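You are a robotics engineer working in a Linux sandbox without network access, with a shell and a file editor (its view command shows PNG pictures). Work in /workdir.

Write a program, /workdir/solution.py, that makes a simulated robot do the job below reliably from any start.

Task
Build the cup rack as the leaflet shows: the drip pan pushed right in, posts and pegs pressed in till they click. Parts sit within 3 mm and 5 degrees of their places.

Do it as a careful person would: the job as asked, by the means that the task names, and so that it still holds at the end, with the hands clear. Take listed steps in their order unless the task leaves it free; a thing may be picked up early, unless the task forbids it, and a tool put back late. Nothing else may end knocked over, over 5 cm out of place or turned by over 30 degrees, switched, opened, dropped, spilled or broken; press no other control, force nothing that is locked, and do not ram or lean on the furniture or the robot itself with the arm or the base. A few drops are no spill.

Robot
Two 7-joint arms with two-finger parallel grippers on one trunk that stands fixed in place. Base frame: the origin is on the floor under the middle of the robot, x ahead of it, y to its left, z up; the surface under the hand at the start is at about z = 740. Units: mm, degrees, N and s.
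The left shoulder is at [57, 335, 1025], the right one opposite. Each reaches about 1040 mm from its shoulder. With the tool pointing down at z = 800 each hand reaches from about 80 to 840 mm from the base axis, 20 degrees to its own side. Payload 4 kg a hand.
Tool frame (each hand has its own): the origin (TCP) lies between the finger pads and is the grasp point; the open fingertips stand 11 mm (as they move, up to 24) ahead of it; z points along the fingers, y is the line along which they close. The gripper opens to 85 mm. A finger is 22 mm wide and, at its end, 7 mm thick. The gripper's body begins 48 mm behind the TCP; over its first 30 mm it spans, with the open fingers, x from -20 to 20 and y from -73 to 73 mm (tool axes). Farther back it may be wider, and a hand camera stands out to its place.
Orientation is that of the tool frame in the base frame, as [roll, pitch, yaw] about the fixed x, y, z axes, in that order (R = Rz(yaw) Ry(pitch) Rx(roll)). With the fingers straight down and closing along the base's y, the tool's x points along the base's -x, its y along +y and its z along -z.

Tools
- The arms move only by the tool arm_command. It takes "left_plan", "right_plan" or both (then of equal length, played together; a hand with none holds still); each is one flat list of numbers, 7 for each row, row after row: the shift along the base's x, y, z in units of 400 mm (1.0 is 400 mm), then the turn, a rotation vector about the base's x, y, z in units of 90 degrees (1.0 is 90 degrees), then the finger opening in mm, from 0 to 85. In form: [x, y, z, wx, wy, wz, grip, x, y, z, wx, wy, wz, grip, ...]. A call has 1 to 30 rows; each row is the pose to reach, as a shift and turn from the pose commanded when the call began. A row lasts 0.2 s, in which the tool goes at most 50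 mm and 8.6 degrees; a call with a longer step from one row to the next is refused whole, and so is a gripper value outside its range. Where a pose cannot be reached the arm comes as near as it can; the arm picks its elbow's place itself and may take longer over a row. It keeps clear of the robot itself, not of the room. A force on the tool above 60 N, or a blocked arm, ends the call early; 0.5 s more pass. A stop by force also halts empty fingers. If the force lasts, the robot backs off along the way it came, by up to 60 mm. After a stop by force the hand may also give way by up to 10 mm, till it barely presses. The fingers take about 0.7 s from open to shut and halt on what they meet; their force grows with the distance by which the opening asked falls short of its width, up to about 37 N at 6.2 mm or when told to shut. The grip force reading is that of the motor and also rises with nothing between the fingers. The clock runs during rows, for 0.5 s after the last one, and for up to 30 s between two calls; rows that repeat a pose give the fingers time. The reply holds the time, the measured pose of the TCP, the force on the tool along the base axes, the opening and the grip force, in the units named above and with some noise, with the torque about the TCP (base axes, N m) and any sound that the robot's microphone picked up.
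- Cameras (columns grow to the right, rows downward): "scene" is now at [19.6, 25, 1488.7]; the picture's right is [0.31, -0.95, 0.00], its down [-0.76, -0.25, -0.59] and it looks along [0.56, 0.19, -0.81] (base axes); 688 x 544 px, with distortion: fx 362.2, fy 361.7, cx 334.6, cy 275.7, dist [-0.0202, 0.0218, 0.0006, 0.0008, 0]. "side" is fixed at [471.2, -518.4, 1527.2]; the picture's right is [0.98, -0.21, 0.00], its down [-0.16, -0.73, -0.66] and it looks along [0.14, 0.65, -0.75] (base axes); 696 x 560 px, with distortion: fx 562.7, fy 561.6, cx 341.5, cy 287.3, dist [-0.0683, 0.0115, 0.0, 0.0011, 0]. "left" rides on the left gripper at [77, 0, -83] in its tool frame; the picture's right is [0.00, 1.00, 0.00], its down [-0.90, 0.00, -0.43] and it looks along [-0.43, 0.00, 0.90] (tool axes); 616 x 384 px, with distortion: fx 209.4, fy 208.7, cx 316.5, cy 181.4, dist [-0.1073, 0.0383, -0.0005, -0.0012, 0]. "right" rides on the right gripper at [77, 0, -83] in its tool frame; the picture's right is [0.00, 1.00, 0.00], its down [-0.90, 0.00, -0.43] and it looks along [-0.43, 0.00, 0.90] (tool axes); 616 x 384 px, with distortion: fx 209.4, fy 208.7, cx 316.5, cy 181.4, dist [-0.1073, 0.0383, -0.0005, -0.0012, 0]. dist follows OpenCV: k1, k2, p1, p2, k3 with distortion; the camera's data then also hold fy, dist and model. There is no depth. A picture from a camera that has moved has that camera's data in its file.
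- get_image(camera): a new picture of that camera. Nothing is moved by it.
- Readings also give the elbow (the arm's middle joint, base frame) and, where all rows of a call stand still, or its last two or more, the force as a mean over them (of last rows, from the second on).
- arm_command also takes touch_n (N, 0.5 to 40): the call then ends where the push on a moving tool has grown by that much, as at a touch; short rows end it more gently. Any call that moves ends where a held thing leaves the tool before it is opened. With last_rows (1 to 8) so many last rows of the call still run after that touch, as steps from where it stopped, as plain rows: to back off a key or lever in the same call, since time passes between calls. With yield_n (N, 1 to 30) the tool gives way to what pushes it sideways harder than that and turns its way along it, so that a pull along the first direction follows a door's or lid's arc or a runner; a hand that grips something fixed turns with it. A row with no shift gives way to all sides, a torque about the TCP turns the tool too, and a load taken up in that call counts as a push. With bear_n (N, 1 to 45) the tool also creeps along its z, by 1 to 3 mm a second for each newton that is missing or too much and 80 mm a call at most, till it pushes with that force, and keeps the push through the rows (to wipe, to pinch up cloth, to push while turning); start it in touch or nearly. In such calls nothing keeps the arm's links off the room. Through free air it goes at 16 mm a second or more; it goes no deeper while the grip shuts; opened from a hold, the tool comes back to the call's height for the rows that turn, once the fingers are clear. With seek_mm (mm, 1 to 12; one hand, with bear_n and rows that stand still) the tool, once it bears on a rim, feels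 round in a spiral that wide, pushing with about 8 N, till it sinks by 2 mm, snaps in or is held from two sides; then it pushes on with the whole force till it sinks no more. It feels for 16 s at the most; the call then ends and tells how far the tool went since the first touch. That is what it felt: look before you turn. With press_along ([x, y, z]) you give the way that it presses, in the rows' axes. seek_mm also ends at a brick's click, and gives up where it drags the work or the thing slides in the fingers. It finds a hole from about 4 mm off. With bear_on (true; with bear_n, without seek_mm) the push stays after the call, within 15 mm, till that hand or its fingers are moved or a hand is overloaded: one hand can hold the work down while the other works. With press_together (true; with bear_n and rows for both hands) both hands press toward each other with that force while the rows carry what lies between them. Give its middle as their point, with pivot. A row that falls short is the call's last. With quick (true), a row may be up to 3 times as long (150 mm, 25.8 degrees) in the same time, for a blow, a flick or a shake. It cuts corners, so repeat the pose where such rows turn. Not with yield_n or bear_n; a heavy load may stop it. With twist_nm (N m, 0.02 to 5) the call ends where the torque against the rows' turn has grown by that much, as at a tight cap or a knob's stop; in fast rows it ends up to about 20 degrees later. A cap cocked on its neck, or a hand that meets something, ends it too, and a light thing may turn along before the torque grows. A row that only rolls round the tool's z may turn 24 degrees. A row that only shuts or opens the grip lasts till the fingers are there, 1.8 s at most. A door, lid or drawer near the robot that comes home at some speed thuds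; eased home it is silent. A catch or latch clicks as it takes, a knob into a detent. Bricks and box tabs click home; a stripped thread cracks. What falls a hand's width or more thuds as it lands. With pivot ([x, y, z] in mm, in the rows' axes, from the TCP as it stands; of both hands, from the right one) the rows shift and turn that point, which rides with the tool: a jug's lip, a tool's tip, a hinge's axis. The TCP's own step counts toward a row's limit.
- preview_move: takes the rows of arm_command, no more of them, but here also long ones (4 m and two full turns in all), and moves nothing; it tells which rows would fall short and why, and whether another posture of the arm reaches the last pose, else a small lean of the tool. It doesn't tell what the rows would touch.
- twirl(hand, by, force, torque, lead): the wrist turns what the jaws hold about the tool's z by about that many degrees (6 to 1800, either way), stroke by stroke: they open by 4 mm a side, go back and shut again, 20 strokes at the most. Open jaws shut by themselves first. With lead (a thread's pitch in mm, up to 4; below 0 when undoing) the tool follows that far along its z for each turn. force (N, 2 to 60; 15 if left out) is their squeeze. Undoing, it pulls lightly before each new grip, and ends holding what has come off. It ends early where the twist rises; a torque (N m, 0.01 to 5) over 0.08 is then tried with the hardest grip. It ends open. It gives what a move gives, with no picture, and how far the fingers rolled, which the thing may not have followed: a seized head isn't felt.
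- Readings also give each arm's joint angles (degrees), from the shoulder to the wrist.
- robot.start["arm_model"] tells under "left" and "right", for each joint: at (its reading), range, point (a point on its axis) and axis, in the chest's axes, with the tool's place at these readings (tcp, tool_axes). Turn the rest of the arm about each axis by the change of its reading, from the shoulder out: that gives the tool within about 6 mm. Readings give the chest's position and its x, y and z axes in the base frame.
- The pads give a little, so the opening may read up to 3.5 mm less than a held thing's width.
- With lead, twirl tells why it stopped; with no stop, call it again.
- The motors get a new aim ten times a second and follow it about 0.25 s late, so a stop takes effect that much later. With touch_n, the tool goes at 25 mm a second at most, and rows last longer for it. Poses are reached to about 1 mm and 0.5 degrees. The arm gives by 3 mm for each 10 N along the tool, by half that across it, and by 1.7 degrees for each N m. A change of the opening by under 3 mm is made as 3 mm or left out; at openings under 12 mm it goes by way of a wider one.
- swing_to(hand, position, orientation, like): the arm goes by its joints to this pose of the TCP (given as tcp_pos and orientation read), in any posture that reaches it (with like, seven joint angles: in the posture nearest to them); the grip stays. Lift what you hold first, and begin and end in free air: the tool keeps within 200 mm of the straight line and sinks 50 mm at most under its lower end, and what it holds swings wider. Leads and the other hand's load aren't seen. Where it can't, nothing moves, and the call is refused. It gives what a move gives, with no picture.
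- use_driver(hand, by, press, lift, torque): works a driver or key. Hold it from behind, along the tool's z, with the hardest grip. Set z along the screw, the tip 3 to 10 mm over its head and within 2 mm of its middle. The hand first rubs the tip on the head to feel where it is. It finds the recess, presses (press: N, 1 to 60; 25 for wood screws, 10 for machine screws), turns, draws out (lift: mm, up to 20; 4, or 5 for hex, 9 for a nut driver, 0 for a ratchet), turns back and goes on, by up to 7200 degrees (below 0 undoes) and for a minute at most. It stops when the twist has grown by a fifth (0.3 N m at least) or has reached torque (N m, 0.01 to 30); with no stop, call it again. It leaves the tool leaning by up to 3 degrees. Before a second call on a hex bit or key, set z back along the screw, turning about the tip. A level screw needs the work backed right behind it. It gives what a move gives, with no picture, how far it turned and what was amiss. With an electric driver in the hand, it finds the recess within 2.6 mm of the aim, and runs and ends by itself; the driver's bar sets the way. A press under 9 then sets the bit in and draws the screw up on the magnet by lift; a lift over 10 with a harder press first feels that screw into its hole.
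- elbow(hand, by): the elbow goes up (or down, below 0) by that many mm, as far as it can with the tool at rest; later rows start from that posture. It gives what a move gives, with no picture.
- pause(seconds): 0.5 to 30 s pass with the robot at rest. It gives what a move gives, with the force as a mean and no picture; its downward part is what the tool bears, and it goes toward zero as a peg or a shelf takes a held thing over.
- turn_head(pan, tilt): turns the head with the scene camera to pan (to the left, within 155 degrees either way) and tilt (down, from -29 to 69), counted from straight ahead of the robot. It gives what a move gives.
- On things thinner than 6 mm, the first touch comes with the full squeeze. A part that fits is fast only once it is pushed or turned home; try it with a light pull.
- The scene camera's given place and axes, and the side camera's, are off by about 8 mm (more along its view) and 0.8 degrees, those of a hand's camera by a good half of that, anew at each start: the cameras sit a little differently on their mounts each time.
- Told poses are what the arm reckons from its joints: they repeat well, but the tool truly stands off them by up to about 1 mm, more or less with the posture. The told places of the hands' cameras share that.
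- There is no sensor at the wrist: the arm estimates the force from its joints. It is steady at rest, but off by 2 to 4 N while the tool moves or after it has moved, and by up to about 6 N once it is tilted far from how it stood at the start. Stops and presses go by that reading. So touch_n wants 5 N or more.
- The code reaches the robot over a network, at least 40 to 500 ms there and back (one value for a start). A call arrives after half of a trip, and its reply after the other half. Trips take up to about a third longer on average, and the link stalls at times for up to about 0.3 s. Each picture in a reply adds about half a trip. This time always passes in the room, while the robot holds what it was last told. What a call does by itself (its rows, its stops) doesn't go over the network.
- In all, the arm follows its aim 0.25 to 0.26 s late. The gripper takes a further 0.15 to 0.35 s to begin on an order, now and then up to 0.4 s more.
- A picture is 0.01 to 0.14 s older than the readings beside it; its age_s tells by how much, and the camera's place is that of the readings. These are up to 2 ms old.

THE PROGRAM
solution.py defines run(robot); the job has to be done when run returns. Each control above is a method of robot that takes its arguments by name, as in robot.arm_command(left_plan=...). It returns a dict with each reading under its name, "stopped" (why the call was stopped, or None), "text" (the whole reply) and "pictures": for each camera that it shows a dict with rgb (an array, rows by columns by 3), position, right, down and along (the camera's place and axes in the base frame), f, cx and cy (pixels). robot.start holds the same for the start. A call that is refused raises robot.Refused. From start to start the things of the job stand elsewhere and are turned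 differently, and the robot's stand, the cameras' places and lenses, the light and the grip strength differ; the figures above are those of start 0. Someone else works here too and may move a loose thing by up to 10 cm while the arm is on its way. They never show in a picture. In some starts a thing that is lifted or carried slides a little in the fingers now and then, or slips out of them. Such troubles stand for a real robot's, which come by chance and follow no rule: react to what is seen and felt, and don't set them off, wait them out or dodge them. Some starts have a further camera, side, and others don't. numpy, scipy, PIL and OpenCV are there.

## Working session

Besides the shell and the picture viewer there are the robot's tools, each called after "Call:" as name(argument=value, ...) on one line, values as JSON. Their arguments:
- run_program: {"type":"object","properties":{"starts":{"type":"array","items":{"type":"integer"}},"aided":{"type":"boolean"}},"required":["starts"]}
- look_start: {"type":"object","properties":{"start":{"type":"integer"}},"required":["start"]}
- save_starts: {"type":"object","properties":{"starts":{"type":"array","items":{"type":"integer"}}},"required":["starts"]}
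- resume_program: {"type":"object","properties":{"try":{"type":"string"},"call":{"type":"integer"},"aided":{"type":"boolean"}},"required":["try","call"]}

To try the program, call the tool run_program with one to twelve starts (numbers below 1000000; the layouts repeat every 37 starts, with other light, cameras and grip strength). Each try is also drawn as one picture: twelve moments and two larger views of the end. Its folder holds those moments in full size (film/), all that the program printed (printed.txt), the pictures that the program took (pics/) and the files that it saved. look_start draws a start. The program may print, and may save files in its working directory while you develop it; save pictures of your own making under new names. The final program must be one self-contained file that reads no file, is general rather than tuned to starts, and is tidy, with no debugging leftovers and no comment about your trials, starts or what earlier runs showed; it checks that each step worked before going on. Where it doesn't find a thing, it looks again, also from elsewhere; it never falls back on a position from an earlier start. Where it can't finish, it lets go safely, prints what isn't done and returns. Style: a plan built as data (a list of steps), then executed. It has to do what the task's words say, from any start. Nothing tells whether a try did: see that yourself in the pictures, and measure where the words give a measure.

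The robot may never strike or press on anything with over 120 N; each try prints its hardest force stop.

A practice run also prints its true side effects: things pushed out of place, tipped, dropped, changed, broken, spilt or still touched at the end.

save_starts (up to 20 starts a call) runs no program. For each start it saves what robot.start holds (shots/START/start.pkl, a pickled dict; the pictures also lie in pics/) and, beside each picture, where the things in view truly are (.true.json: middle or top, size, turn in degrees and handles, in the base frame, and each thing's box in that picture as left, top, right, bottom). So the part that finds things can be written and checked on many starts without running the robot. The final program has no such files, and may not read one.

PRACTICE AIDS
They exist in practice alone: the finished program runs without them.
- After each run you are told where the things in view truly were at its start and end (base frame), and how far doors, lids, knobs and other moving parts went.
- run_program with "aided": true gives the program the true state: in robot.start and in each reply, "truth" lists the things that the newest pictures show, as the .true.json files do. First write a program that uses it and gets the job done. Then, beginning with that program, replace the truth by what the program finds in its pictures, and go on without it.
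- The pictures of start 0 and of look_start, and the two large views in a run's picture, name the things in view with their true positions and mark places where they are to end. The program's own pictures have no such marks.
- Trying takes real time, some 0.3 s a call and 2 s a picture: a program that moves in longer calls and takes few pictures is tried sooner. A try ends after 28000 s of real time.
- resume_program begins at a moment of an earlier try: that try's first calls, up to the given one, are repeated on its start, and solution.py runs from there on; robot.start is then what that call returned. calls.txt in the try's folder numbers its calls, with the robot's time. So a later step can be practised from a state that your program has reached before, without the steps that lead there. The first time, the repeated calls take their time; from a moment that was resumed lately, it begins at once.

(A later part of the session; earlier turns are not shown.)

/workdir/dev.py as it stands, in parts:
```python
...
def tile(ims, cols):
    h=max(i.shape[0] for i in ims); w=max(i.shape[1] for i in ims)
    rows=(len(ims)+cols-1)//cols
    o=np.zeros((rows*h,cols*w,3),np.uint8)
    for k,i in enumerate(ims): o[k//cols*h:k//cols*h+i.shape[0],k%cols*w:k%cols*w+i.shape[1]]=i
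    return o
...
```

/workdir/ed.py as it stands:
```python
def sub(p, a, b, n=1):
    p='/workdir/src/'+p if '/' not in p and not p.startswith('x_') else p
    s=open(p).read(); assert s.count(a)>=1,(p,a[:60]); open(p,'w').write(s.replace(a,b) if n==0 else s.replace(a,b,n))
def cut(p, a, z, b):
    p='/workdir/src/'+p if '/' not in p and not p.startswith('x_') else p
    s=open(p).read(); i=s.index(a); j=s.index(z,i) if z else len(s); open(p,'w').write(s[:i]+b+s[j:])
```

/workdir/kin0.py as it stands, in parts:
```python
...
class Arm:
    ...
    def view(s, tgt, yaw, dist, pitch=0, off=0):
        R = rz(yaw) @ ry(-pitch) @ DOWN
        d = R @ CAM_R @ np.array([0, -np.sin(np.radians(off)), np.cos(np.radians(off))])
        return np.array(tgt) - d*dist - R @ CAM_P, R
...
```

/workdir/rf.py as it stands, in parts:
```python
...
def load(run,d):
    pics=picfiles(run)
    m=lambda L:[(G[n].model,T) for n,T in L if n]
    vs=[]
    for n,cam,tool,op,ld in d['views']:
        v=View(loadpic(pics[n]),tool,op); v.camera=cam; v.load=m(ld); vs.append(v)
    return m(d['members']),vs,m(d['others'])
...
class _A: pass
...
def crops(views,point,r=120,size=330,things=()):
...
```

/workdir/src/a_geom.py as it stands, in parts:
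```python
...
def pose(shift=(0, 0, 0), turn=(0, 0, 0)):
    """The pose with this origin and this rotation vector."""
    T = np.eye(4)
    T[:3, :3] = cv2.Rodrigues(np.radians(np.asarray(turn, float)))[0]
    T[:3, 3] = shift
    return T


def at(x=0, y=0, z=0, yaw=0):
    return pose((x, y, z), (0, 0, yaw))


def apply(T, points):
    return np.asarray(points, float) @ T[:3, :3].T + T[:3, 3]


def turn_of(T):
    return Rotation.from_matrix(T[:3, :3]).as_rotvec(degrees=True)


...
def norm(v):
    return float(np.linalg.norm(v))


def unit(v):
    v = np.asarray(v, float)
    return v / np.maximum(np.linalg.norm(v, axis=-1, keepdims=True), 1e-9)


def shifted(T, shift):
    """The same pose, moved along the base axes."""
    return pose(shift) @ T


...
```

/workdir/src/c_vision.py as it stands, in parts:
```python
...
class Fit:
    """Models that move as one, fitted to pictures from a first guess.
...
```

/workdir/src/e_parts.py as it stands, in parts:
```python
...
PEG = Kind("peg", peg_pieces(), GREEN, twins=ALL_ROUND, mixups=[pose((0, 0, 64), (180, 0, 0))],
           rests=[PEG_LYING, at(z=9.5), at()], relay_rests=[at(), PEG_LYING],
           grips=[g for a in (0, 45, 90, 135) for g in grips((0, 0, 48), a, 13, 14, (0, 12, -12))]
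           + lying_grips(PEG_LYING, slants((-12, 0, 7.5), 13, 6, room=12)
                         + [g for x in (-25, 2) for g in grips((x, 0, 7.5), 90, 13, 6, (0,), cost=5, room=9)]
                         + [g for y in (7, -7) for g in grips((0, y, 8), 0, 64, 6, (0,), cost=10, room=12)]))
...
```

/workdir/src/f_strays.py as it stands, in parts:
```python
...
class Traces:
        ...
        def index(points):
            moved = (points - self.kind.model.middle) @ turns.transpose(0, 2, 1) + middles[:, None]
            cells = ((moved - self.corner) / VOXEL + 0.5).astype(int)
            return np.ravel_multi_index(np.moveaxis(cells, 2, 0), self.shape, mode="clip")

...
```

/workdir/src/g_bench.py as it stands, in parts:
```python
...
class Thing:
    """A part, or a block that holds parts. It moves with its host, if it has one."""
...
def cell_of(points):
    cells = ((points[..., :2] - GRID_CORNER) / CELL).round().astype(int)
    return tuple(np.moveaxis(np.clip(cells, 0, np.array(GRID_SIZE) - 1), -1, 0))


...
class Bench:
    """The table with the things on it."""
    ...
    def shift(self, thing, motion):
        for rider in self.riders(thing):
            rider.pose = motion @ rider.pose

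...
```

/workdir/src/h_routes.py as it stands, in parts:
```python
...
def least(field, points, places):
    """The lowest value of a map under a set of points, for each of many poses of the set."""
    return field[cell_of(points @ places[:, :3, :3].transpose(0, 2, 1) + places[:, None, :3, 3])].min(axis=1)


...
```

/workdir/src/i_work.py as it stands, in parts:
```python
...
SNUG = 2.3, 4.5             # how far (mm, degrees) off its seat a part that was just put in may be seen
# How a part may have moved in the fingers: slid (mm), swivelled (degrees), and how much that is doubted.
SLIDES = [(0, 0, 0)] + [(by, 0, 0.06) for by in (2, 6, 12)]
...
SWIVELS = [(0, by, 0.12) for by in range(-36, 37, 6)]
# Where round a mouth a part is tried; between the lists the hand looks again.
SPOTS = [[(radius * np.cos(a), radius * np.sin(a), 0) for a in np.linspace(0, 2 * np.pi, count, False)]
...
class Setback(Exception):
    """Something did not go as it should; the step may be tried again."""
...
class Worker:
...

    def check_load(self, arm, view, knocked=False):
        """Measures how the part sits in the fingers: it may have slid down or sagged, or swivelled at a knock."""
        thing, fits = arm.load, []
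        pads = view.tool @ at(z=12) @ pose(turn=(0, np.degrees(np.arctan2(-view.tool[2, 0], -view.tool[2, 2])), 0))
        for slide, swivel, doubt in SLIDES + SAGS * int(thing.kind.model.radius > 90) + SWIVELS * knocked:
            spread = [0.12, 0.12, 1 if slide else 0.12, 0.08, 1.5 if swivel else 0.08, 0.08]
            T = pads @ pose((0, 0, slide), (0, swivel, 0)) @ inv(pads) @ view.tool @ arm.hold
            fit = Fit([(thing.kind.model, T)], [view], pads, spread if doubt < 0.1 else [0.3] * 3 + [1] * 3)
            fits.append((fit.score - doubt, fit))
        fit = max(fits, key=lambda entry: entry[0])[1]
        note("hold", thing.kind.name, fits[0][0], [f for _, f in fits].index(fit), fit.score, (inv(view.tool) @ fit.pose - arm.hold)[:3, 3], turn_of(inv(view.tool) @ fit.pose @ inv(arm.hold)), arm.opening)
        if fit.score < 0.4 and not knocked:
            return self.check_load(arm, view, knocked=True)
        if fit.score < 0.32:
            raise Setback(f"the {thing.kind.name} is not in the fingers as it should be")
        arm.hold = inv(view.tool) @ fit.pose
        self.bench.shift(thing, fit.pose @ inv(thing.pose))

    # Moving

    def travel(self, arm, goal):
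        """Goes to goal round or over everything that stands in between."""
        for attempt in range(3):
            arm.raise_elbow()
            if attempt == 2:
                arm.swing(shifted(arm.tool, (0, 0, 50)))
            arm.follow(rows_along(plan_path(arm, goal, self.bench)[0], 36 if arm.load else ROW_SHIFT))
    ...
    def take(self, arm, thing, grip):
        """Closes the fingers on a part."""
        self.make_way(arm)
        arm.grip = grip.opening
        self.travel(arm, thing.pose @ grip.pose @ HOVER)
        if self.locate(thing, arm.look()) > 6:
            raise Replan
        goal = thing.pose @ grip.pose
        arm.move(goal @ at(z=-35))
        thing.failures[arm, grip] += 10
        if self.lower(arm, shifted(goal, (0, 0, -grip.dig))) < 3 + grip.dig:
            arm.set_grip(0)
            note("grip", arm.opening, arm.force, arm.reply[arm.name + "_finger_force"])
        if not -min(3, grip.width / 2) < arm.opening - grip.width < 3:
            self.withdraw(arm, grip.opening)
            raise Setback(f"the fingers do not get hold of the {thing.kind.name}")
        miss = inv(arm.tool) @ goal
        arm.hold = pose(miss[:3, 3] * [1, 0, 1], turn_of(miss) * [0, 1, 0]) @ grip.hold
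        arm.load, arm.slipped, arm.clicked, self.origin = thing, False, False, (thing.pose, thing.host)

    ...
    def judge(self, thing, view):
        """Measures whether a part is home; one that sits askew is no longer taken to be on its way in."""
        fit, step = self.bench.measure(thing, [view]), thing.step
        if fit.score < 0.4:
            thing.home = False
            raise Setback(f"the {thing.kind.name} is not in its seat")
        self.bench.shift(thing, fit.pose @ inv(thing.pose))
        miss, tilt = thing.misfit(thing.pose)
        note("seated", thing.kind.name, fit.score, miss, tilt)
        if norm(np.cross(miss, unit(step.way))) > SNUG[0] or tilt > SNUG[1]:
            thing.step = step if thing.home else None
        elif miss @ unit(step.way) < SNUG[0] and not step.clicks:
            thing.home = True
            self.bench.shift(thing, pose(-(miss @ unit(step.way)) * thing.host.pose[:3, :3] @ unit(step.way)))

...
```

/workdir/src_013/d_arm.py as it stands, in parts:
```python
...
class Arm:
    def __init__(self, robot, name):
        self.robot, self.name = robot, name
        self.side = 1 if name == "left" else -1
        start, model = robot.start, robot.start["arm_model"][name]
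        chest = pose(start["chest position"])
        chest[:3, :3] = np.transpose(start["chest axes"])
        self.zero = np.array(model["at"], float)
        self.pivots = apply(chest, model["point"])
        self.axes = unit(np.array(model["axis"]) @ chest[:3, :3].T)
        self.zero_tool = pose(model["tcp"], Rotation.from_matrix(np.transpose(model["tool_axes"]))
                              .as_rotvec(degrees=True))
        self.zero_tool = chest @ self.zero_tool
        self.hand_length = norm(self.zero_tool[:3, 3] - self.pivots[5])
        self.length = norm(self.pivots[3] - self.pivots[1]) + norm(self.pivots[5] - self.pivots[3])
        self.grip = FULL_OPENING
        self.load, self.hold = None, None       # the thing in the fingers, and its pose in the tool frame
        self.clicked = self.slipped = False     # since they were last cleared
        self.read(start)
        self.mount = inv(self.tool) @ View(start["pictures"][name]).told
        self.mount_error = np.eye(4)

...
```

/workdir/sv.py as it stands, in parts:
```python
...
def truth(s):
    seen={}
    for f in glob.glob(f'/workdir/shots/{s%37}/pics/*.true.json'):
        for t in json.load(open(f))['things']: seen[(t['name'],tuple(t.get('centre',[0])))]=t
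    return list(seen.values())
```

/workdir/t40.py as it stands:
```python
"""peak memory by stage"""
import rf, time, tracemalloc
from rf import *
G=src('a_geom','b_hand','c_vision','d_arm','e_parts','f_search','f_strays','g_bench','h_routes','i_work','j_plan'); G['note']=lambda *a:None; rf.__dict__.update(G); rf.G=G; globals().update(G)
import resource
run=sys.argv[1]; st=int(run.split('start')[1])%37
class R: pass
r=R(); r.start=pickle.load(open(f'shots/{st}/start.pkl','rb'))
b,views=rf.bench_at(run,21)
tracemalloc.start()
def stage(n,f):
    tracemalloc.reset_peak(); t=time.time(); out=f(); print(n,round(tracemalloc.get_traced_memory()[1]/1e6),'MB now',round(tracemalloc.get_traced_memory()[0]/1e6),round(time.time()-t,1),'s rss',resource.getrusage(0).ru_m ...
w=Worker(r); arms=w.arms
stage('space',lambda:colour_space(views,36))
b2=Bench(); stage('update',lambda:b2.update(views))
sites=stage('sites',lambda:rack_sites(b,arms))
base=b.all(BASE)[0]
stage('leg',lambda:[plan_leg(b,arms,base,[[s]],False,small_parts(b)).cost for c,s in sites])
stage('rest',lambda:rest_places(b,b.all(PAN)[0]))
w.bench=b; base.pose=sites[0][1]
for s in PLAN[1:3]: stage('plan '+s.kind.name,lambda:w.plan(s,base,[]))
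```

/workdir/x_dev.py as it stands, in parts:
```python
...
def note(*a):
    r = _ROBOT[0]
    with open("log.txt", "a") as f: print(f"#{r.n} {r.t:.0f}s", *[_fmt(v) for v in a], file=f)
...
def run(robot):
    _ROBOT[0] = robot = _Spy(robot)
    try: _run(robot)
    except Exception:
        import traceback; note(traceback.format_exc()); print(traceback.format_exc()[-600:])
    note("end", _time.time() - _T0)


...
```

```bash
cd /workdir && cat > /tmp/e2.py <<'EOF'
import sys; sys.path.insert(0,'/workdir')
from ed import *
cut('i_work.py','# How a part may have moved in the fingers','# Where round a mouth','''# How a part may have moved in the fingers: slid down (mm) and swivelled (degrees).
SLIDES, SAGS = [(by, 0) for by in (0, 2, 6, 12)], [(0, -2.5), (0, 2.5)]
SWIVELS = [(slide, by) for slide in range(0, 17, 4) for by in range(-36, 37, 6) if by]
''')
cut('i_work.py','    def check_load(','    # Moving','''    def check_load(self, arm, view, knocked=False):
        """Measures how the part sits in the fingers: it may have slid down, sagged or swivelled."""
        thing = arm.load
        pads = view.tool @ at(z=12) @ pose(turn=(0, np.degrees(np.arctan2(-view.tool[2, 0], -view.tool[2, 2])), 0))

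        def tried(slide, swivel):
            T = pads @ pose((0, 0, slide), (0, swivel, 0)) @ inv(pads) @ view.tool @ arm.hold
            spread = [0.12, 0.12, 1 if slide else 0.12, 0.08, 1.5 if swivel else 0.08, 0.08]
            fit = Fit([(thing.kind.model, T)], [view], pads, np.maximum(spread, [0.3] * 6) if abs(swivel) > 3 else spread)
            fit.merit = fit.score - 0.06 * bool(slide) - (0.06 + 0.002 * abs(swivel)) * bool(swivel)
            return fit

        fits = [tried(*hold) for hold in SLIDES + SAGS * int(thing.kind.model.radius > 90)]
        if knocked or fits[0].score < max(0.4, 0.85 * arm.hold_score, *(fit.merit for fit in fits)):
            fits += [tried(*hold) for hold in SWIVELS]
        fit = max(fits, key=lambda fit: fit.merit)
        note("hold", thing.kind.name, fits[0].score, fits.index(fit), fit.score, (inv(view.tool) @ fit.pose - arm.hold)[:3, 3], turn_of(inv(view.tool) @ fit.pose @ inv(arm.hold)), arm.opening)
        if fit.score < 0.32:
            raise Setback(f"the {thing.kind.name} is not in the fingers as it should be")
        arm.hold, arm.hold_score = inv(view.tool) @ fit.pose, fit.score
        self.bench.shift(thing, fit.pose @ inv(thing.pose))

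''')
sub('i_work.py',"arm.load, arm.slipped, arm.clicked, self.origin = thing, False, False, (thing.pose, thing.host)","arm.load, arm.hold_score, self.origin = thing, 0, (thing.pose, thing.host)\n        arm.slipped = arm.clicked = False")
sub('d_arm.py',"        self.clicked = self.slipped = False     # since","        self.hold_score = 0                     # how well that pose fitted the last picture\n        self.clicked = self.slipped = False     # since")
sub('i_work.py',"""        if norm(np.cross(miss, unit(step.way))) > SNUG[0] or tilt > SNUG[1]:""","""        out = miss @ unit(step.way)
        if max(-out, norm(np.cross(miss, unit(step.way)))) > SNUG[0] or tilt > SNUG[1]:""")
sub('i_work.py',"elif miss @ unit(step.way) < SNUG[0] and","elif out < SNUG[0] and")
sub('i_work.py',"pose(-(miss @ unit(step.way)) * thing.host","pose(-out * thing.host")
sub('h_routes.py',"""    return field[cell_of(points @ places[:, :3, :3].transpose(0, 2, 1) + places[:, None, :3, 3])].min(axis=1)""","""    return np.concatenate([field[cell_of(points @ some[:, :2, :3].transpose(0, 2, 1) + some[:, None, :2, 3])].min(axis=1)
                           for some in np.array_split(places, 36)])""")
sub('x_dev.py','''    note("end", _time.time() - _T0)''','''    import resource; note("end", _time.time() - _T0, "rss", resource.getrusage(0).ru_maxrss // 1000, "cpu", _time.process_time())''')
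EOF
python3 /tmp/e2.py; cat > t41.py <<'EOF'
"""t41.py RUN.. : check_load offline against the truth"""
from t30 import *
import collections as C
TRUE={"BASE":"cup rack base","PAN":"drip pan","COMB":"saucer comb","HOLDER":"chopstick holder","DIVIDER":"divider","POST":"rack post","TIER":"upper tier","PEG":"cup peg","BAR":"carrying bar"}
def alltruth(run):
    f=open(f'runs/{run}/truth.pkl','rb'); out={}
    try:
        while True:
            n,t=pickle.load(f); out[n]=t['things'] if isinstance(t,dict) else t
    except EOFError: return out
errs=C.defaultdict(list); wide=C.Counter()
for run in sys.argv[1:]:
    seen=set(); tr=alltruth(run); last=(None,0,0)
    for d in rf.fits(run):
        if list(d['spread'])!=[.12,.12,.12,.08,.08,.08] or d['call'] in seen: continue
        K=d['members'][0][0]; seen.add(d['call']); mem,vs,_=rf.load(run,d); v=vs[0]; w=Worker.__new__(Worker); w.bench=Bench(); a=rf._A(); a.load=Thing(G[K],mem[0][1]); a.hold=inv(v.tool)@mem[0][1]; a.opening=0
        a.hold_score=last[1] if last[0]==K and d['call']-last[2]<7 else 0
        out=[]; G['note']=lambda *x: out.append(x); t0=time.time()
        try: w.check_load(a,v)
        except Setback: pass
        o=out[0]; last=(K,o[4],d['call']); wide[K]+=time.time()-t0>.5
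        ts=[t for t in tr.get(d['call'],[]) if t['name']==TRUE[K] and 'centre' in t]
        if not ts: continue
        c=apply(a.load.pose,G[K].model.middle*([1,0,1] if K in('BASE','PAN') else 1)); t=min(ts,key=lambda t:norm(c-t['centre'])); e=np.array(t['centre'])-c; errs[K].append(norm(e))
        if norm(e)>3.2 or o[3]>=6 or (o[3]>=4 and G[K].model.radius<90): print(run,d['call'],K,'s0',round(o[2],2),'k',o[3],round(o[4],2),o[5].round(1),o[6].round(0),'err',e.round(1),'tilt',t['tilt'],round(np.degrees(np.arccos(np.clip(a.load.pose[2,2],-1,1)))),flush=True)
for K,e in errs.items(): print(K,len(e),'wide',wide[K],np.percentile(e,[50,90,99]).round(1))
EOF
python3 t40.py 022_start4 | grep -E "sites|rest"; (timeout 550 python3 t41.py $(cd runs; ls -d 022_start{10,0,1,2,3,5,6,7,8,9}) > o1.txt 2>&1 &) ; timeout 550 python3 t41.py $(cd runs; ls -d 021_*) > o2.txt 2>&1; sleep 20; cat o1.txt o2.txt | cut -c1-150
```

```text
sites 126 MB now 46 1.6 s rss 360
rest 50 MB now 47 0.2 s rss 360
022_start0 214 PEG s0 0.52 k 0 0.52 [ 0.  -0.1  0.1] [ 0.  0. -0.] err [-1.5  3.6 -0.4] tilt 93 93
022_start0 247 PEG s0 0.5 k 10 0.66 [0.5 0.  0.9] [0. 2. 0.] err [-0.6 -0.   0.2] tilt 93 91
022_start0 249 PEG s0 0.55 k 22 0.69 [-0.1  0.   2.2] [0. 2. 0.] err [-0.4  0.2  2.2] tilt 0 2
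022_start0 283 PEG s0 0.4 k 10 0.68 [ 3.4 -0.1  3.6] [0. 6. 0.] err [ 0.1 -0.1 -0.1] tilt 4 6
022_start0 298 PEG s0 0.53 k 2 0.64 [-0.1  0.   2.4] [-0. -0.  0.] err [2.1 0.9 2.8] tilt 0 0
022_start0 300 PEG s0 0.66 k 0 0.66 [-0.1  0.  -0. ] [-0. -0.  0.] err [ 1.1 -0.4  3.3] tilt 0 0
022_start0 302 PEG s0 0.64 k 0 0.64 [-0. -0. -0.] [ 0. -0. -0.] err [ 1.2 -0.4  3.4] tilt 1 1
022_start1 88 PAN s0 0.64 k 12 0.82 [1.3 0.6 1.6] [-1.  1.  0.] err [ 0.9 -1.2 -0.2] tilt 1 1
022_start1 156 DIVIDER s0 0.77 k 0 0.77 [ 0.   0.4 -0. ] [-0. -0.  0.] err [ 0.6 -1.3 -4.3] tilt 0 0
022_start1 158 DIVIDER s0 0.8 k 0 0.8 [0. 0. 0.] [ 0.  0. -0.] err [-0.2 -0.  -7.5] tilt 1 2
022_start1 160 DIVIDER s0 0.83 k 0 0.83 [ 0.   0.1 -0. ] [-0.  0.  0.] err [ 0.1 -0.2 -7.5] tilt 1 2
022_start1 392 PEG s0 0.52 k 1 0.63 [-1.8  0.1  1.7] [-0.  0.  0.] err [ 0.1 -0.5  4.1] tilt 1 0
022_start1 440 PEG s0 0.34 k 12 0.65 [13.4  0.6  7.4] [-0. 16. -0.] err [-0.1  1.1  6.7] tilt 93 77
022_start10 145 HOLDER s0 0.35 k 9 0.55 [-10.6  -0.6  -0.1] [ 0. -7.  1.] err [  4.5  -3.  -12. ] tilt 5 7
022_start10 147 HOLDER s0 0.57 k 0 0.57 [ 0.  -0.1  0. ] [0. 0. 0.] err [  3.2  -2.  -11.5] tilt 2 0
022_start10 306 PEG s0 0.56 k 10 0.68 [0.3 0.2 0.6] [0. 2. 0.] err [ 2.   1.6 -0.1] tilt 93 91
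022_start2 60 PAN s0 0.62 k 12 0.73 [0.  0.5 1.3] [1. 4. 0.] err [ 1.  -0.6 -1. ] tilt 1 4
022_start2 408 PEG s0 0.55 k 10 0.72 [ 1.9  1.  -1.7] [-0.  3.  0.] err [ 0.4 -0.3 -1.2] tilt 92 96
022_start2 428 PEG s0 0.46 k 10 0.55 [-0.1  0.4  0.3] [-0. -0.  0.] err [ 0.9 -1.1  0.1] tilt 0 1
022_start3 308 PEG s0 0.39 k 1 0.67 [-3.2  0.2  2.9] [-0. -0.  0.] err [-1.6 -2.4  3.6] tilt 93 93
022_start3 312 PEG s0 0.69 k 0 0.69 [-0.1  0.2 -0. ] [-0. -0.  0.] err [-2.5 -4.1  2.2] tilt 1 0
022_start3 364 BAR s0 0.35 k 10 0.64 [-0.9  1.1 -0.5] [-0. -0.  0.] err [-1.9  0.   1.7] tilt 15 14
022_start5 253 PEG s0 0.48 k 1 0.54 [-0.1 -0.   1.5] [ 0. -0.  0.] err [0.5 1.7 2.7] tilt 0 0
022_start5 271 PEG s0 0.61 k 1 0.69 [-1.7  0.1  2.3] [-0. -0.  0.] err [-1.7  2.   2.1] tilt 93 93
022_start5 308 PEG s0 0.68 k 0 0.68 [-0.1  0.1 -0.1] [-0. -0.  0.] err [-2.2 -4.3 -0. ] tilt 93 93
022_start5 311 PEG s0 0.75 k 0 0.75 [-0.1  0.1 -0. ] [-0.  0.  0.] err [ 0.  -1.5  3.4] tilt 0 0
022_start6 293 PEG s0 0.64 k 0 0.64 [-0.1  0.  -0. ] [-0.  0. -0.] err [ 0.5 -3.6 -0.3] tilt 93 93
022_start7 33 PEG s0 0.5 k 9 0.66 [-0.8  0.3 -0.7] [-0.  1.  0.] err [-0.6  1.2 -0.7] tilt 93 94
022_start7 265 PEG s0 0.61 k 0 0.61 [-0. -0. -0.] [ 0.  0. -0.] err [1.1 1.3 2.7] tilt 0 0
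022_start8 335 PEG s0 0.48 k 0 0.48 [-0.1 -0.1 -0.1] [0. 0. 0.] err [ 2.6 -2.1  0.2] tilt 93 93
022_start9 281 PEG s0 0.63 k 1 0.72 [-1.4 -0.2  1.4] [ 0.  0. -0.] err [-2.3  0.2  2.2] tilt 93 93
BASE 20 wide 1 [1.  1.6 1.9]
PAN 48 wide 5 [1.  1.8 2.4]
COMB 36 wide 0 [0.9 1.9 3. ]
HOLDER 30 wide 2 [ 1.   1.5 12.9]
DIVIDER 30 wide 0 [1.2 2.5 7.5]
POST 120 wide 0 [0.9 1.6 2. ]
TIER 33 wide 0 [0.7 1.3 1.5]
PEG 182 wide 0 [1.2 3.  4.9]
BAR 63 wide 0 [1.1 1.8 2.7]
021_start22 107 DIVIDER s0 0.61 k 0 0.61 [-0.   0.1 -0. ] [-0. -0.  0.] err [ 0.6 -0.5 -4.2] tilt 2 2
021_start22 109 DIVIDER s0 0.63 k 0 0.63 [-0.  0.  0.] [-0. -0.  0.] err [-0.1  0.  -4.1] tilt 1 2
021_start22 215 PEG s0 0.35 k 9 0.53 [-2.6  0.3 -0.3] [-0. -3. -0.] err [-0.8 -0.3  1.1] tilt 0 3
021_start22 256 PEG s0 0.38 k 9 0.53 [-1.8  0.4  0. ] [-0. -3. -0.] err [-1.   0.2  0.7] tilt 1 2
021_start22 287 PEG s0 0.54 k 0 0.54 [-0.   0.1 -0. ] [-0.  0.  0.] err [-0.8 -4.2 -0.4] tilt 93 93
021_start22 290 PEG s0 0.6 k 0 0.6 [-0.   0.2  0. ] [-0.  0.  0.] err [ 0.8 -1.8  3.2] tilt 0 0
021_start23 48 PAN s0 0.67 k 1 0.75 [ 1.  -0.3  2.3] [-0.  0. -0.] err [-3.1  2.7  2. ] tilt 0 0
021_start23 50 PAN s0 0.79 k 0 0.79 [ 0.  -0.1  0.1] [-0. -0.  0.] err [3.3 2.5 1.8] tilt 1 1
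021_start23 303 PEG s0 0.27 k 8 0.49 [-10.2  -0.2  -1.1] [  0. -12.   0.] err [ 1.9  0.  10.1] tilt 0 12
021_start23 307 PEG s0 0.48 k 0 0.48 [-0.  0. -0.] [-0. -0. -0.] err [-2.  -1.2  8.5] tilt 23 0
021_start23 309 PEG s0 0.47 k 0 0.47 [-0.  0. -0.] [-0. -0. -0.] err [-1.8 -1.3  8.3] tilt 23 0
021_start26 226 PEG s0 0.49 k 1 0.58 [-0.1  0.1  1.6] [-0. -0. -0.] err [1.6 0.3 3. ] tilt 1 0
021_start26 230 PEG s0 0.62 k 0 0.62 [0.  0.1 0. ] [-0. -0. -0.] err [ 1.7 -1.   3.3] tilt 1 1
021_start26 245 PEG s0 0.51 k 0 0.51 [0.1 0.  0.1] [0. 0. 0.] err [ 2.2  2.6 -0.9] tilt 93 93
021_start26 260 PEG s0 0.44 k 10 0.62 [ 1.8  0.5 -0.2] [-0.  3.  0.] err [1.6 0.2 0.1] tilt 0 3
021_start26 309 PEG s0 0.53 k 10 0.62 [ 1.1  0.4 -0.2] [-0.  2.  0.] err [ 1.3 -0.4  0.8] tilt 0 2
021_start29 46 PAN s0 0.32 k 12 0.52 [ 1.1 -1.   0.8] [0. 7. 0.] err [-1.3 -1.2 -8.2] tilt 4 7
021_start29 272 PEG s0 0.28 k 0 0.28 [0.1 0.  0. ] [-0. -0.  0.] err [-3.7 -7.1 -5.3] tilt 73 93
021_start29 273 PEG s0 0.29 k 0 0.29 [0.1 0.1 0.1] [-0. -0.  0.] err [-3.8 -7.1 -4.5] tilt 73 93
021_start31 200 PEG s0 0.5 k 10 0.69 [1.6 0.1 1.1] [-0.  2.  0.] err [-2.5  0.8  0.8] tilt 93 91
021_start31 216 PEG s0 0.34 k 22 0.62 [0.2 1.2 2.8] [-0.  1.  0.] err [2.3 0.4 3.1] tilt 0 1
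021_start31 237 PEG s0 0.46 k 10 0.62 [0.2 0.3 0.7] [-0.  2. -0.] err [ 0.1 -0.9 -1.5] tilt 1 2
021_start31 250 PEG s0 0.39 k 22 0.63 [-0.4  1.   3. ] [-0.  0.  0.] err [2.4 0.1 2.9] tilt 0 0
021_start31 268 PEG s0 0.45 k 10 0.62 [1.5 0.5 1.5] [0. 3. 0.] err [-0.1 -1.2  0.3] tilt 93 91
021_start31 270 PEG s0 0.48 k 9 0.58 [-0.4  0.7 -0.1] [-0.  0.  0.] err [ 1.8 -0.7  1.2] tilt 2 1
021_start31 282 PEG s0 0.37 k 10 0.58 [ 0.6  1.1 -0.1] [-0.  1.  0.] err [ 0.9 -0.9  0.5] tilt 0 1
021_start31 321 BAR s0 0.34 k 10 0.62 [ 1.4  1.1 -0.2] [-0.  2.  0.] err [ 1.1 -0.9 -0.1] tilt 0 2
021_start31 323 BAR s0 0.43 k 0 0.43 [-0.   0.3  0. ] [-0.  0. -0.] err [ 1.6 -1.2 11. ] tilt 0 1
021_start31 325 BAR s0 0.46 k 0 0.46 [ 0.   0.2 -0. ] [ 0.  0. -0.] err [ 1.3 -1.2 11.8] tilt 0 1
021_start32 101 DIVIDER s0 0.65 k 0 0.65 [-0.  0. -0.] [ 0. -0.  0.] err [ 0.3 -0.7 -3.7] tilt 1 0
021_start32 103 DIVIDER s0 0.67 k 0 0.67 [-0.  0. -0.] [ 0. -0.  0.] err [ 0.1 -1.2 -3.4] tilt 1 2
021_start32 105 DIVIDER s0 0.66 k 0 0.66 [-0. -0. -0.] [0. 0. 0.] err [ 0.5 -1.2 -3.1] tilt 1 2
021_start32 253 POST s0 0.54 k 0 0.54 [ 0.2 -0.   0.1] [ 0. -0.  0.] err [ 0.1  3.2 -0.8] tilt 90 90
021_start32 346 PEG s0 0.49 k 10 0.7 [ 4.8  0.2 -5.2] [-0.  8.  0.] err [-0.6 -2.9  0.5] tilt 0 7
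021_start32 378 PEG s0 0.54 k 10 0.7 [ 4.1  0.1 -4.7] [-0.  7. -0.] err [0.2 0.9 0.1] tilt 1 7
021_start32 390 PEG s0 0.39 k 1 0.67 [ 0.  -0.   2.8] [ 0. -0.  0.] err [0.9 1.2 3.5] tilt 0 0
021_start32 392 PEG s0 0.62 k 0 0.62 [-0.  0. -0.] [-0.  0. -0.] err [-0.8 -0.2  4.2] tilt 0 0
021_start32 394 PEG s0 0.63 k 0 0.63 [ 0.   0.1 -0. ] [-0.  0. -0.] err [-1.1 -0.4  3.5] tilt 0 0
021_start32 422 PEG s0 0.52 k 10 0.73 [1.5 0.2 1.1] [-0.  2. -0.] err [ 2.2 -3.3 -0.6] tilt 93 92
021_start33 89 COMB s0 0.31 k 12 0.76 [4.6 0.  0.1] [ 0. 11. -0.] err [ 0.8  0.6 -1. ] tilt 13 11
021_start33 235 PEG s0 0.55 k 0 0.55 [-0.   0.1 -0. ] [-0.  0.  0.] err [-1.5 -4.  -0.6] tilt 93 93
021_start33 332 PEG s0 0.46 k 12 0.66 [15.8 -0.   8.1] [ 0. 18.  0.] err [-2.2 -0.6  7. ] tilt 93 75
021_start33 334 PEG s0 0.58 k 1 0.65 [-1.2  0.1  1.3] [-0.  0. -0.] err [ 0.2 -0.1  3.9] tilt 1 0
021_start34 65 COMB s0 0.26 k 35 0.78 [ 1.3 -0.1  9. ] [ 0. -3. -0.] err [ 0.7 -0.1 -1.1] tilt 3 3
021_start35 306 PEG s0 0.45 k 10 0.73 [-0.8  1.5 -0.1] [-1. -0.  0.] err [-0.6 -2.8 -0. ] tilt 93 93
021_start36 124 COMB s0 0.23 k 23 0.73 [ 0.8 -0.1  8.4] [-0. -3. -0.] err [ 1.6 -0.6 -1.3] tilt 3 3
021_start36 273 PEG s0 0.63 k 9 0.73 [-2.3  0.6  2.6] [-0. -4.  0.] err [ 0.3 -1.   1.2] tilt 93 89
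021_start36 276 PEG s0 0.65 k 0 0.65 [-0.   0.1 -0. ] [-0. -0.  0.] err [ 3.2 -1.1  1.1] tilt 1 0
021_start36 312 PEG s0 0.53 k 0 0.53 [0.1 0.2 0.2] [-0.  0.  0.] err [ 1.8 -2.6 -0.5] tilt 94 93
BASE 20 wide 0 [1.  1.5 1.9]
PAN 38 wide 7 [1.3 3.  7. ]
COMB 31 wide 4 [1.4 1.9 2.3]
HOLDER 30 wide 2 [0.8 1.4 1.5]
DIVIDER 30 wide 0 [1.3 3.7 4.2]
POST 124 wide 0 [1.1 1.9 2.8]
TIER 30 wide 2 [1.  1.6 1.9]
PEG 178 wide 0 [1.5 3.5 9.3]
BAR 65 wide 0 [ 0.9  1.4 11.4]
```

```bash
cd /workdir && cat > t42.py <<'EOF'
from t30 import *
def alltruth(run):
    f=open(f'runs/{run}/truth.pkl','rb'); out={}
    try:
        while True:
            n,t=pickle.load(f); out[n]=t['things'] if isinstance(t,dict) else t
    except EOFError: return out
if __name__=='__main__':
  ims=[]
  for run,call in [('022_start0',214),('022_start0',298),('022_start5',308),('022_start1',440),('021_start31',216),('021_start32',390)]:
    tr=alltruth(run)
    for d in rf.fits(run):
        if d['call']==call and d['members'][0][0]=='PEG':
            mem,vs,_=rf.load(run,d); v=vs[0]; T=mem[0][1]; c=apply(T,(0,0,32)); t=min((t for t in tr[call] if t['name']=='cup peg'),key=lambda t:norm(c-t['centre']))
            if not ims: print(t)
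            T=shifted(T,t['centre']-c); ims+=crops([v],np.array(t['centre'],float),42,460,[(PEG.model,T)]); break
  cv2.imwrite('v/a.png',tile(ims,3))
EOF
python3 t42.py
```

```text
{'name': 'cup peg', 'centre': [472.0, -195.0, 770.0], 'size': [18.0, 18.0, 64.0], 'yaw': -166.0, 'tilt': 93, 'foot_top_z': [758.0, 782.0]}Traceback (most recent call last):
  File "/workdir/t42.py", line 16, in <module>
    T=shifted(T,t['centre']-c); ims+=crops([v],np.array(t['centre'],float),42,460,[(PEG.model,T)]); break
                                     ~~~~~^^^^^^^^^^^^^^^^^^^^^^^^^^^^^^^^^^^^^^^^^^^^^^^^^^^^^^^^
  File "/workdir/rf.py", line 41, in crops
    cv2.putText(im,str(v.number),(3,14),0,.5,(0,255,255),1); ims.append((norm(loc),im))
                       ^^^^^^^^
AttributeError: 'View' object has no attribute 'number'
```

View /workdir/v/a.png

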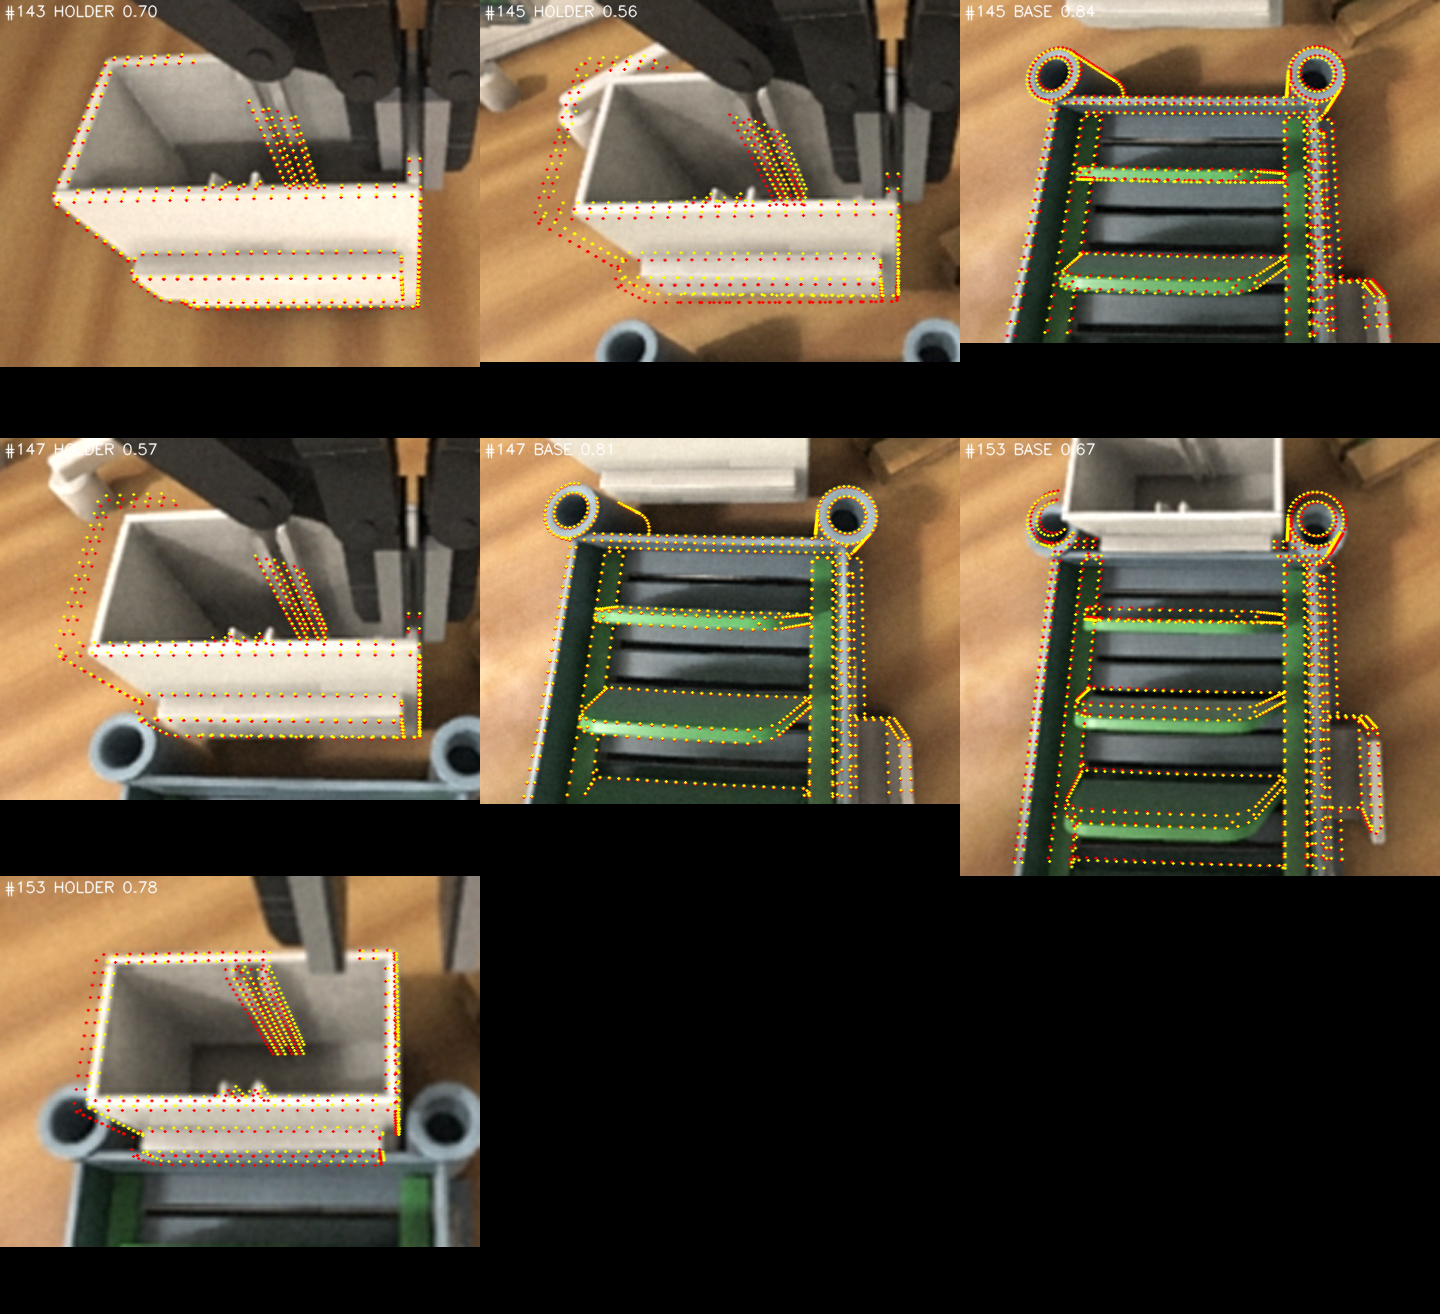

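```bash
cd /workdir && sed -i 's/v=vs\[0\]; T=mem/v=vs[0]; v.number=call; T=mem/' t42.py && python3 t42.py
```

```text
{'name': 'cup peg', 'centre': [472.0, -195.0, 770.0], 'size': [18.0, 18.0, 64.0], 'yaw': -166.0, 'tilt': 93, 'foot_top_z': [758.0, 782.0]}
```

View /workdir/v/a.png

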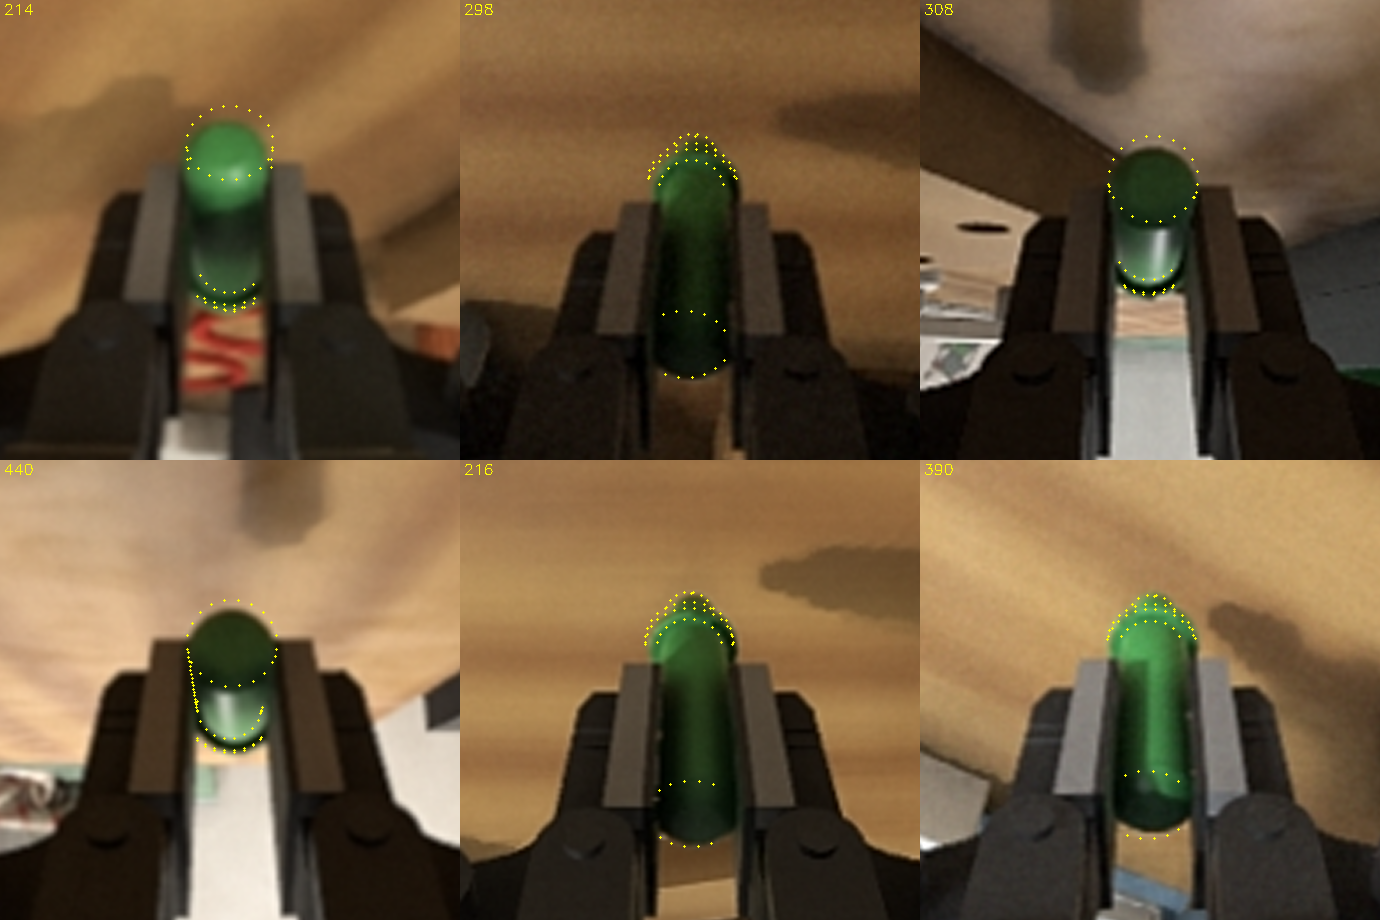

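```bash
cd /workdir && cat src/a_geom.py src/b_hand.py
```

```text
import collections
import contextlib
import copy
import functools
import itertools

import cv2
import numpy as np
from numpy.linalg import inv
from scipy.sparse import coo_matrix
from scipy.sparse.csgraph import dijkstra
from scipy.spatial import ConvexHull, KDTree
from scipy.spatial.transform import Rotation

CHANCE = np.random.default_rng(0)

# ----------------------------------------------------------------------------
# Poses (4 x 4 matrices; mm and degrees)
# ----------------------------------------------------------------------------


def pose(shift=(0, 0, 0), turn=(0, 0, 0)):
    """The pose with this origin and this rotation vector."""
    T = np.eye(4)
    T[:3, :3] = cv2.Rodrigues(np.radians(np.asarray(turn, float)))[0]
    T[:3, 3] = shift
    return T


def at(x=0, y=0, z=0, yaw=0):
    return pose((x, y, z), (0, 0, yaw))


def apply(T, points):
    return np.asarray(points, float) @ T[:3, :3].T + T[:3, 3]


def turn_of(T):
    return Rotation.from_matrix(T[:3, :3]).as_rotvec(degrees=True)


def yaw_of(T):
    return np.degrees(np.arctan2(T[1, 0], T[0, 0]))


def wrap(angle):
    return (angle + 180) % 360 - 180


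def norm(v):
    return float(np.linalg.norm(v))


def unit(v):
    v = np.asarray(v, float)
    return v / np.maximum(np.linalg.norm(v, axis=-1, keepdims=True), 1e-9)


def shifted(T, shift):
    """The same pose, moved along the base axes."""
    return pose(shift) @ T


def turned(T, turn, about=None):
    """The same pose, turned about base axes through a point (its origin by default)."""
    about = T[:3, 3] if about is None else np.asarray(about, float)
    return pose(about, turn) @ pose(-about) @ T


def gap(A, B):
    """Distance and angle between two poses."""
    return norm(A[:3, 3] - B[:3, 3]), norm(turn_of(inv(A) @ B))


# ----------------------------------------------------------------------------
# Solid models: unions of convex pieces, with the edges that a camera can see
# ----------------------------------------------------------------------------


class Piece:
    """A convex solid. `lines` are its straight edges, `rings` its round ones."""

    def __init__(self, corners, lines=(), rings=(), side=None):
        self.corners = np.array(corners, float)
        self.lines, self.rings, self.side = list(lines), list(rings), side


def prism(outline, axis, low, high):
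    """A convex outline, drawn out along an axis (0, 1, 2) from low to high."""
    ends = [np.insert(np.array(outline, float), axis, level, axis=1) for level in (low, high)]
    lines = [(e[i - 1], e[i]) for e in ends for i in range(len(e))] + list(zip(*ends))
    return Piece(np.vstack(ends), lines)


def box(x, y, z):
    return prism([(x[0], y[0]), (x[1], y[0]), (x[1], y[1]), (x[0], y[1])], 2, *z)


def rod(radius, z, x=0, y=0, bore=None):
    """An upright cylinder, with the mouth of a bore in its top if given."""
    a = np.linspace(0, 2 * np.pi, 16, endpoint=False)
    corners = [(x + radius * np.cos(t), y + radius * np.sin(t), level) for level in z for t in a]
    rings = [(x, y, level, radius) for level in z]
    if bore:
        rings.append((x, y, z[1], bore))
    return Piece(corners, rings=rings, side=(x, y, z[0], z[1], radius))


class Model:
    def __init__(self, pieces, spacing=4.0):
        self.pieces = pieces
        self.corners = np.vstack([p.corners for p in pieces])
        planes = [np.unique(ConvexHull(p.corners).equations.round(6), axis=0) for p in pieces]
        self.planes = np.vstack(planes)
        self.first = np.cumsum([0] + [len(p) for p in planes[:-1]])
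        self.spacing = spacing
        self.points, self.tangents = self._edges()
        self.sides = self._sides()
        self.low, self.high = self.corners.min(axis=0), self.corners.max(axis=0)
        self.middle, self.radius = (self.low + self.high) / 2, norm(self.high - self.low) / 2

    def _along(self, length):
        n = max(1, round(length / self.spacing))
        return (np.arange(n) + 0.5) / n

    def _edges(self):
        points, tangents = [np.zeros((0, 3))], [np.zeros((0, 3))]
        for piece in self.pieces:
            for a, b in piece.lines:
                if norm(b - a) > 3.5:
                    t = self._along(norm(b - a))
                    points.append(a + t[:, None] * (b - a))
                    tangents.append(np.tile(unit(b - a), (len(t), 1)))
        points, tangents = np.vstack(points), np.vstack(tangents)
        # A seam between flush pieces has solid on exactly half of its sides, or on all.
        u = unit(np.cross(tangents, [0.31, 0.52, 0.79]))
        v = np.cross(tangents, u)
        around = np.linspace(0, 2 * np.pi, 16, endpoint=False)
        solid = np.mean([self.depth(points + 0.3 * (np.cos(a) * u + np.sin(a) * v)) > 0
                         for a in around], axis=0)
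        real = (solid < 0.47) | ((solid > 0.6) & (solid < 0.9))
        points, tangents = [points[real]], [tangents[real]]
        for piece in self.pieces:
            for x, y, z, r in piece.rings:
                a = 2 * np.pi * self._along(4 * np.pi * r)
                points.append(np.c_[x + r * np.cos(a), y + r * np.sin(a), z + 0 * a])
                tangents.append(np.c_[-np.sin(a), np.cos(a), 0 * a])
        return np.vstack(points), np.vstack(tangents)

    def _sides(self):
        rows = [(x, y, z0 + t * (z1 - z0), r)
                for x, y, z0, z1, r in (p.side for p in self.pieces if p.side)
                for t in self._along(1.5 * abs(z1 - z0)) if abs(z1 - z0) > 3.5]
        return np.array(rows).reshape(-1, 4)

    def depth(self, points):
        """How far inside the solid each point is (below zero: at least that far outside)."""
        d = points @ self.planes[:, :3].T + self.planes[:, 3]
        return -np.maximum.reduceat(d, self.first, axis=1).min(axis=1)

    def clearance(self, points, enough=25.0):
        """About how far the nearest of the points is from the solid."""
        near = points[((points > self.low - enough) & (points < self.high + enough)).all(axis=1)]
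        return min(enough, -self.depth(near).max()) if len(near) else enough

    def hits(self, eye, points, margin=-0.25):
        """At what share of the way from the eye to each point the solid, grown by margin, is met (else 1)."""
        near = np.linalg.norm(np.cross(unit(points - eye), self.middle - eye), axis=1) < self.radius + 4
        normals = self.planes[:, :3].astype(np.float32)
        start = (normals @ eye + self.planes[:, 3] - margin).astype(np.float32)
        rate = (points[near] - eye).astype(np.float32) @ normals.T
        rate[np.abs(rate) < 1e-6] = 1e-6
        t = -start / rate
        enter = np.maximum(0, np.maximum.reduceat(np.where(rate < 0, t, 0), self.first, axis=1))
        leave = np.minimum(1, np.minimum.reduceat(np.where(rate > 0, t, 1), self.first, axis=1))
        shares = np.ones(len(points))
        shares[near] = np.where(enter < leave, enter, 1).min(axis=1)
        return shares

    def hides(self, eye, points, margin=-0.25):
        return self.hits(eye, points, margin) < 1

    def skin(self):
        """Points a few millimetres apart all over the solid."""
        points = [self.corners, self.points]
        for piece in self.pieces:
            for a, b, c in piece.corners[ConvexHull(piece.corners).simplices]:
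                n = int(max(norm(a - b), norm(b - c), norm(c - a)) / 7) + 1
                i, j = np.triu_indices(n + 1)
                points.append(a + np.outer(i / n, b - a) + np.outer(1 - j / n, c - a))
        points = np.vstack(points)
        return points[np.unique((points / 6).round(), axis=0, return_index=True)[1]]

    def core(self):
        """Points well inside the solid."""
        points = np.random.default_rng(0).uniform(self.low, self.high, (20000, 3))
        return points[self.depth(points) > 0.9][:150]

    def outline(self, eye):
        """All edge points with their tangents, the flanks of the cylinders included."""
        centre, r = self.sides[:, :3], self.sides[:, 3:]
        to_eye = (eye - centre) * [1, 1, 0]
        cos = np.clip(r / np.maximum(np.linalg.norm(to_eye, axis=1, keepdims=True), 1e-6), 0, 1)
        u = unit(to_eye)
        v = np.cross([0, 0, 1], u) * np.sqrt(1 - cos ** 2)
        flanks = np.vstack([centre + r * (u * cos + v), centre + r * (u * cos - v)])
        return (np.vstack([self.points, flanks]),
                np.vstack([self.tangents, np.tile([0, 0, 1.0], (len(flanks), 1))]))

# ----------------------------------------------------------------------------
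# The gripper (tool frame)
# ----------------------------------------------------------------------------

FULL_OPENING = 85.0
DOWN = np.diag([-1.0, 1.0, -1.0, 1.0])      # fingers down, the camera on the robot's side


def tip_reach(opening):
    """How far the fingertips stand ahead of the TCP; they swing forward as they shut."""
    return np.sqrt(57.5 ** 2 - (opening / 2 - 5.7) ** 2) - 33.0


@functools.lru_cache(maxsize=None)
def _fingers_model(opening):
    half, tip = opening / 2, tip_reach(opening)
    pieces = [rod(38, (-140, -76)), box((-20, 20), (-32, 32), (-100, -63))]
    for s in (1, -1):
        pad = [(half, tip), (half + 7.5, tip), (half + 12, tip - 8), (half + 13, tip - 38), (half, tip - 38)]
        knuckle = [(half + 1, tip - 38), (half + 13, tip - 34), (half + 32, tip - 46), (half + 32, tip - 57),
                   (half + 1, tip - 50)]
        inner = [(half + 1, tip - 42), (half + 13, tip - 42), (20, -80), (7, -80)]
        outer = [(half + 20, tip - 50), (half + 32, tip - 50), (64 + 0.2 * half, -66 - 0.45 * half),
                 (46 + 0.2 * half, -78 - 0.35 * half)]
        for outline, width in ((pad, 11), (knuckle, 13.5), (inner, 19.5), (outer, 13.5)):
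            pieces.append(prism([(s * y, z) for y, z in outline], 0, -width, width))
    return Model(pieces)


def fingers_model(opening):
    return _fingers_model(2 * round(opening / 2))


@functools.lru_cache(maxsize=None)
def hand_model(opening):
    """The whole hand with its camera and the wrist."""
    return Model(fingers_model(opening).pieces + [
        box((-17, 17), (-20, 20), (-80, -48)), box((62, 99), (-15, 15), (-116, -83)),
        box((-55, -31), (-15, 15), (-122, -82)), box((30, 80), (-48, 48), (-175, -145)),
        box((-42, 42), (-42, 42), (-355, -140))], spacing=12)
```

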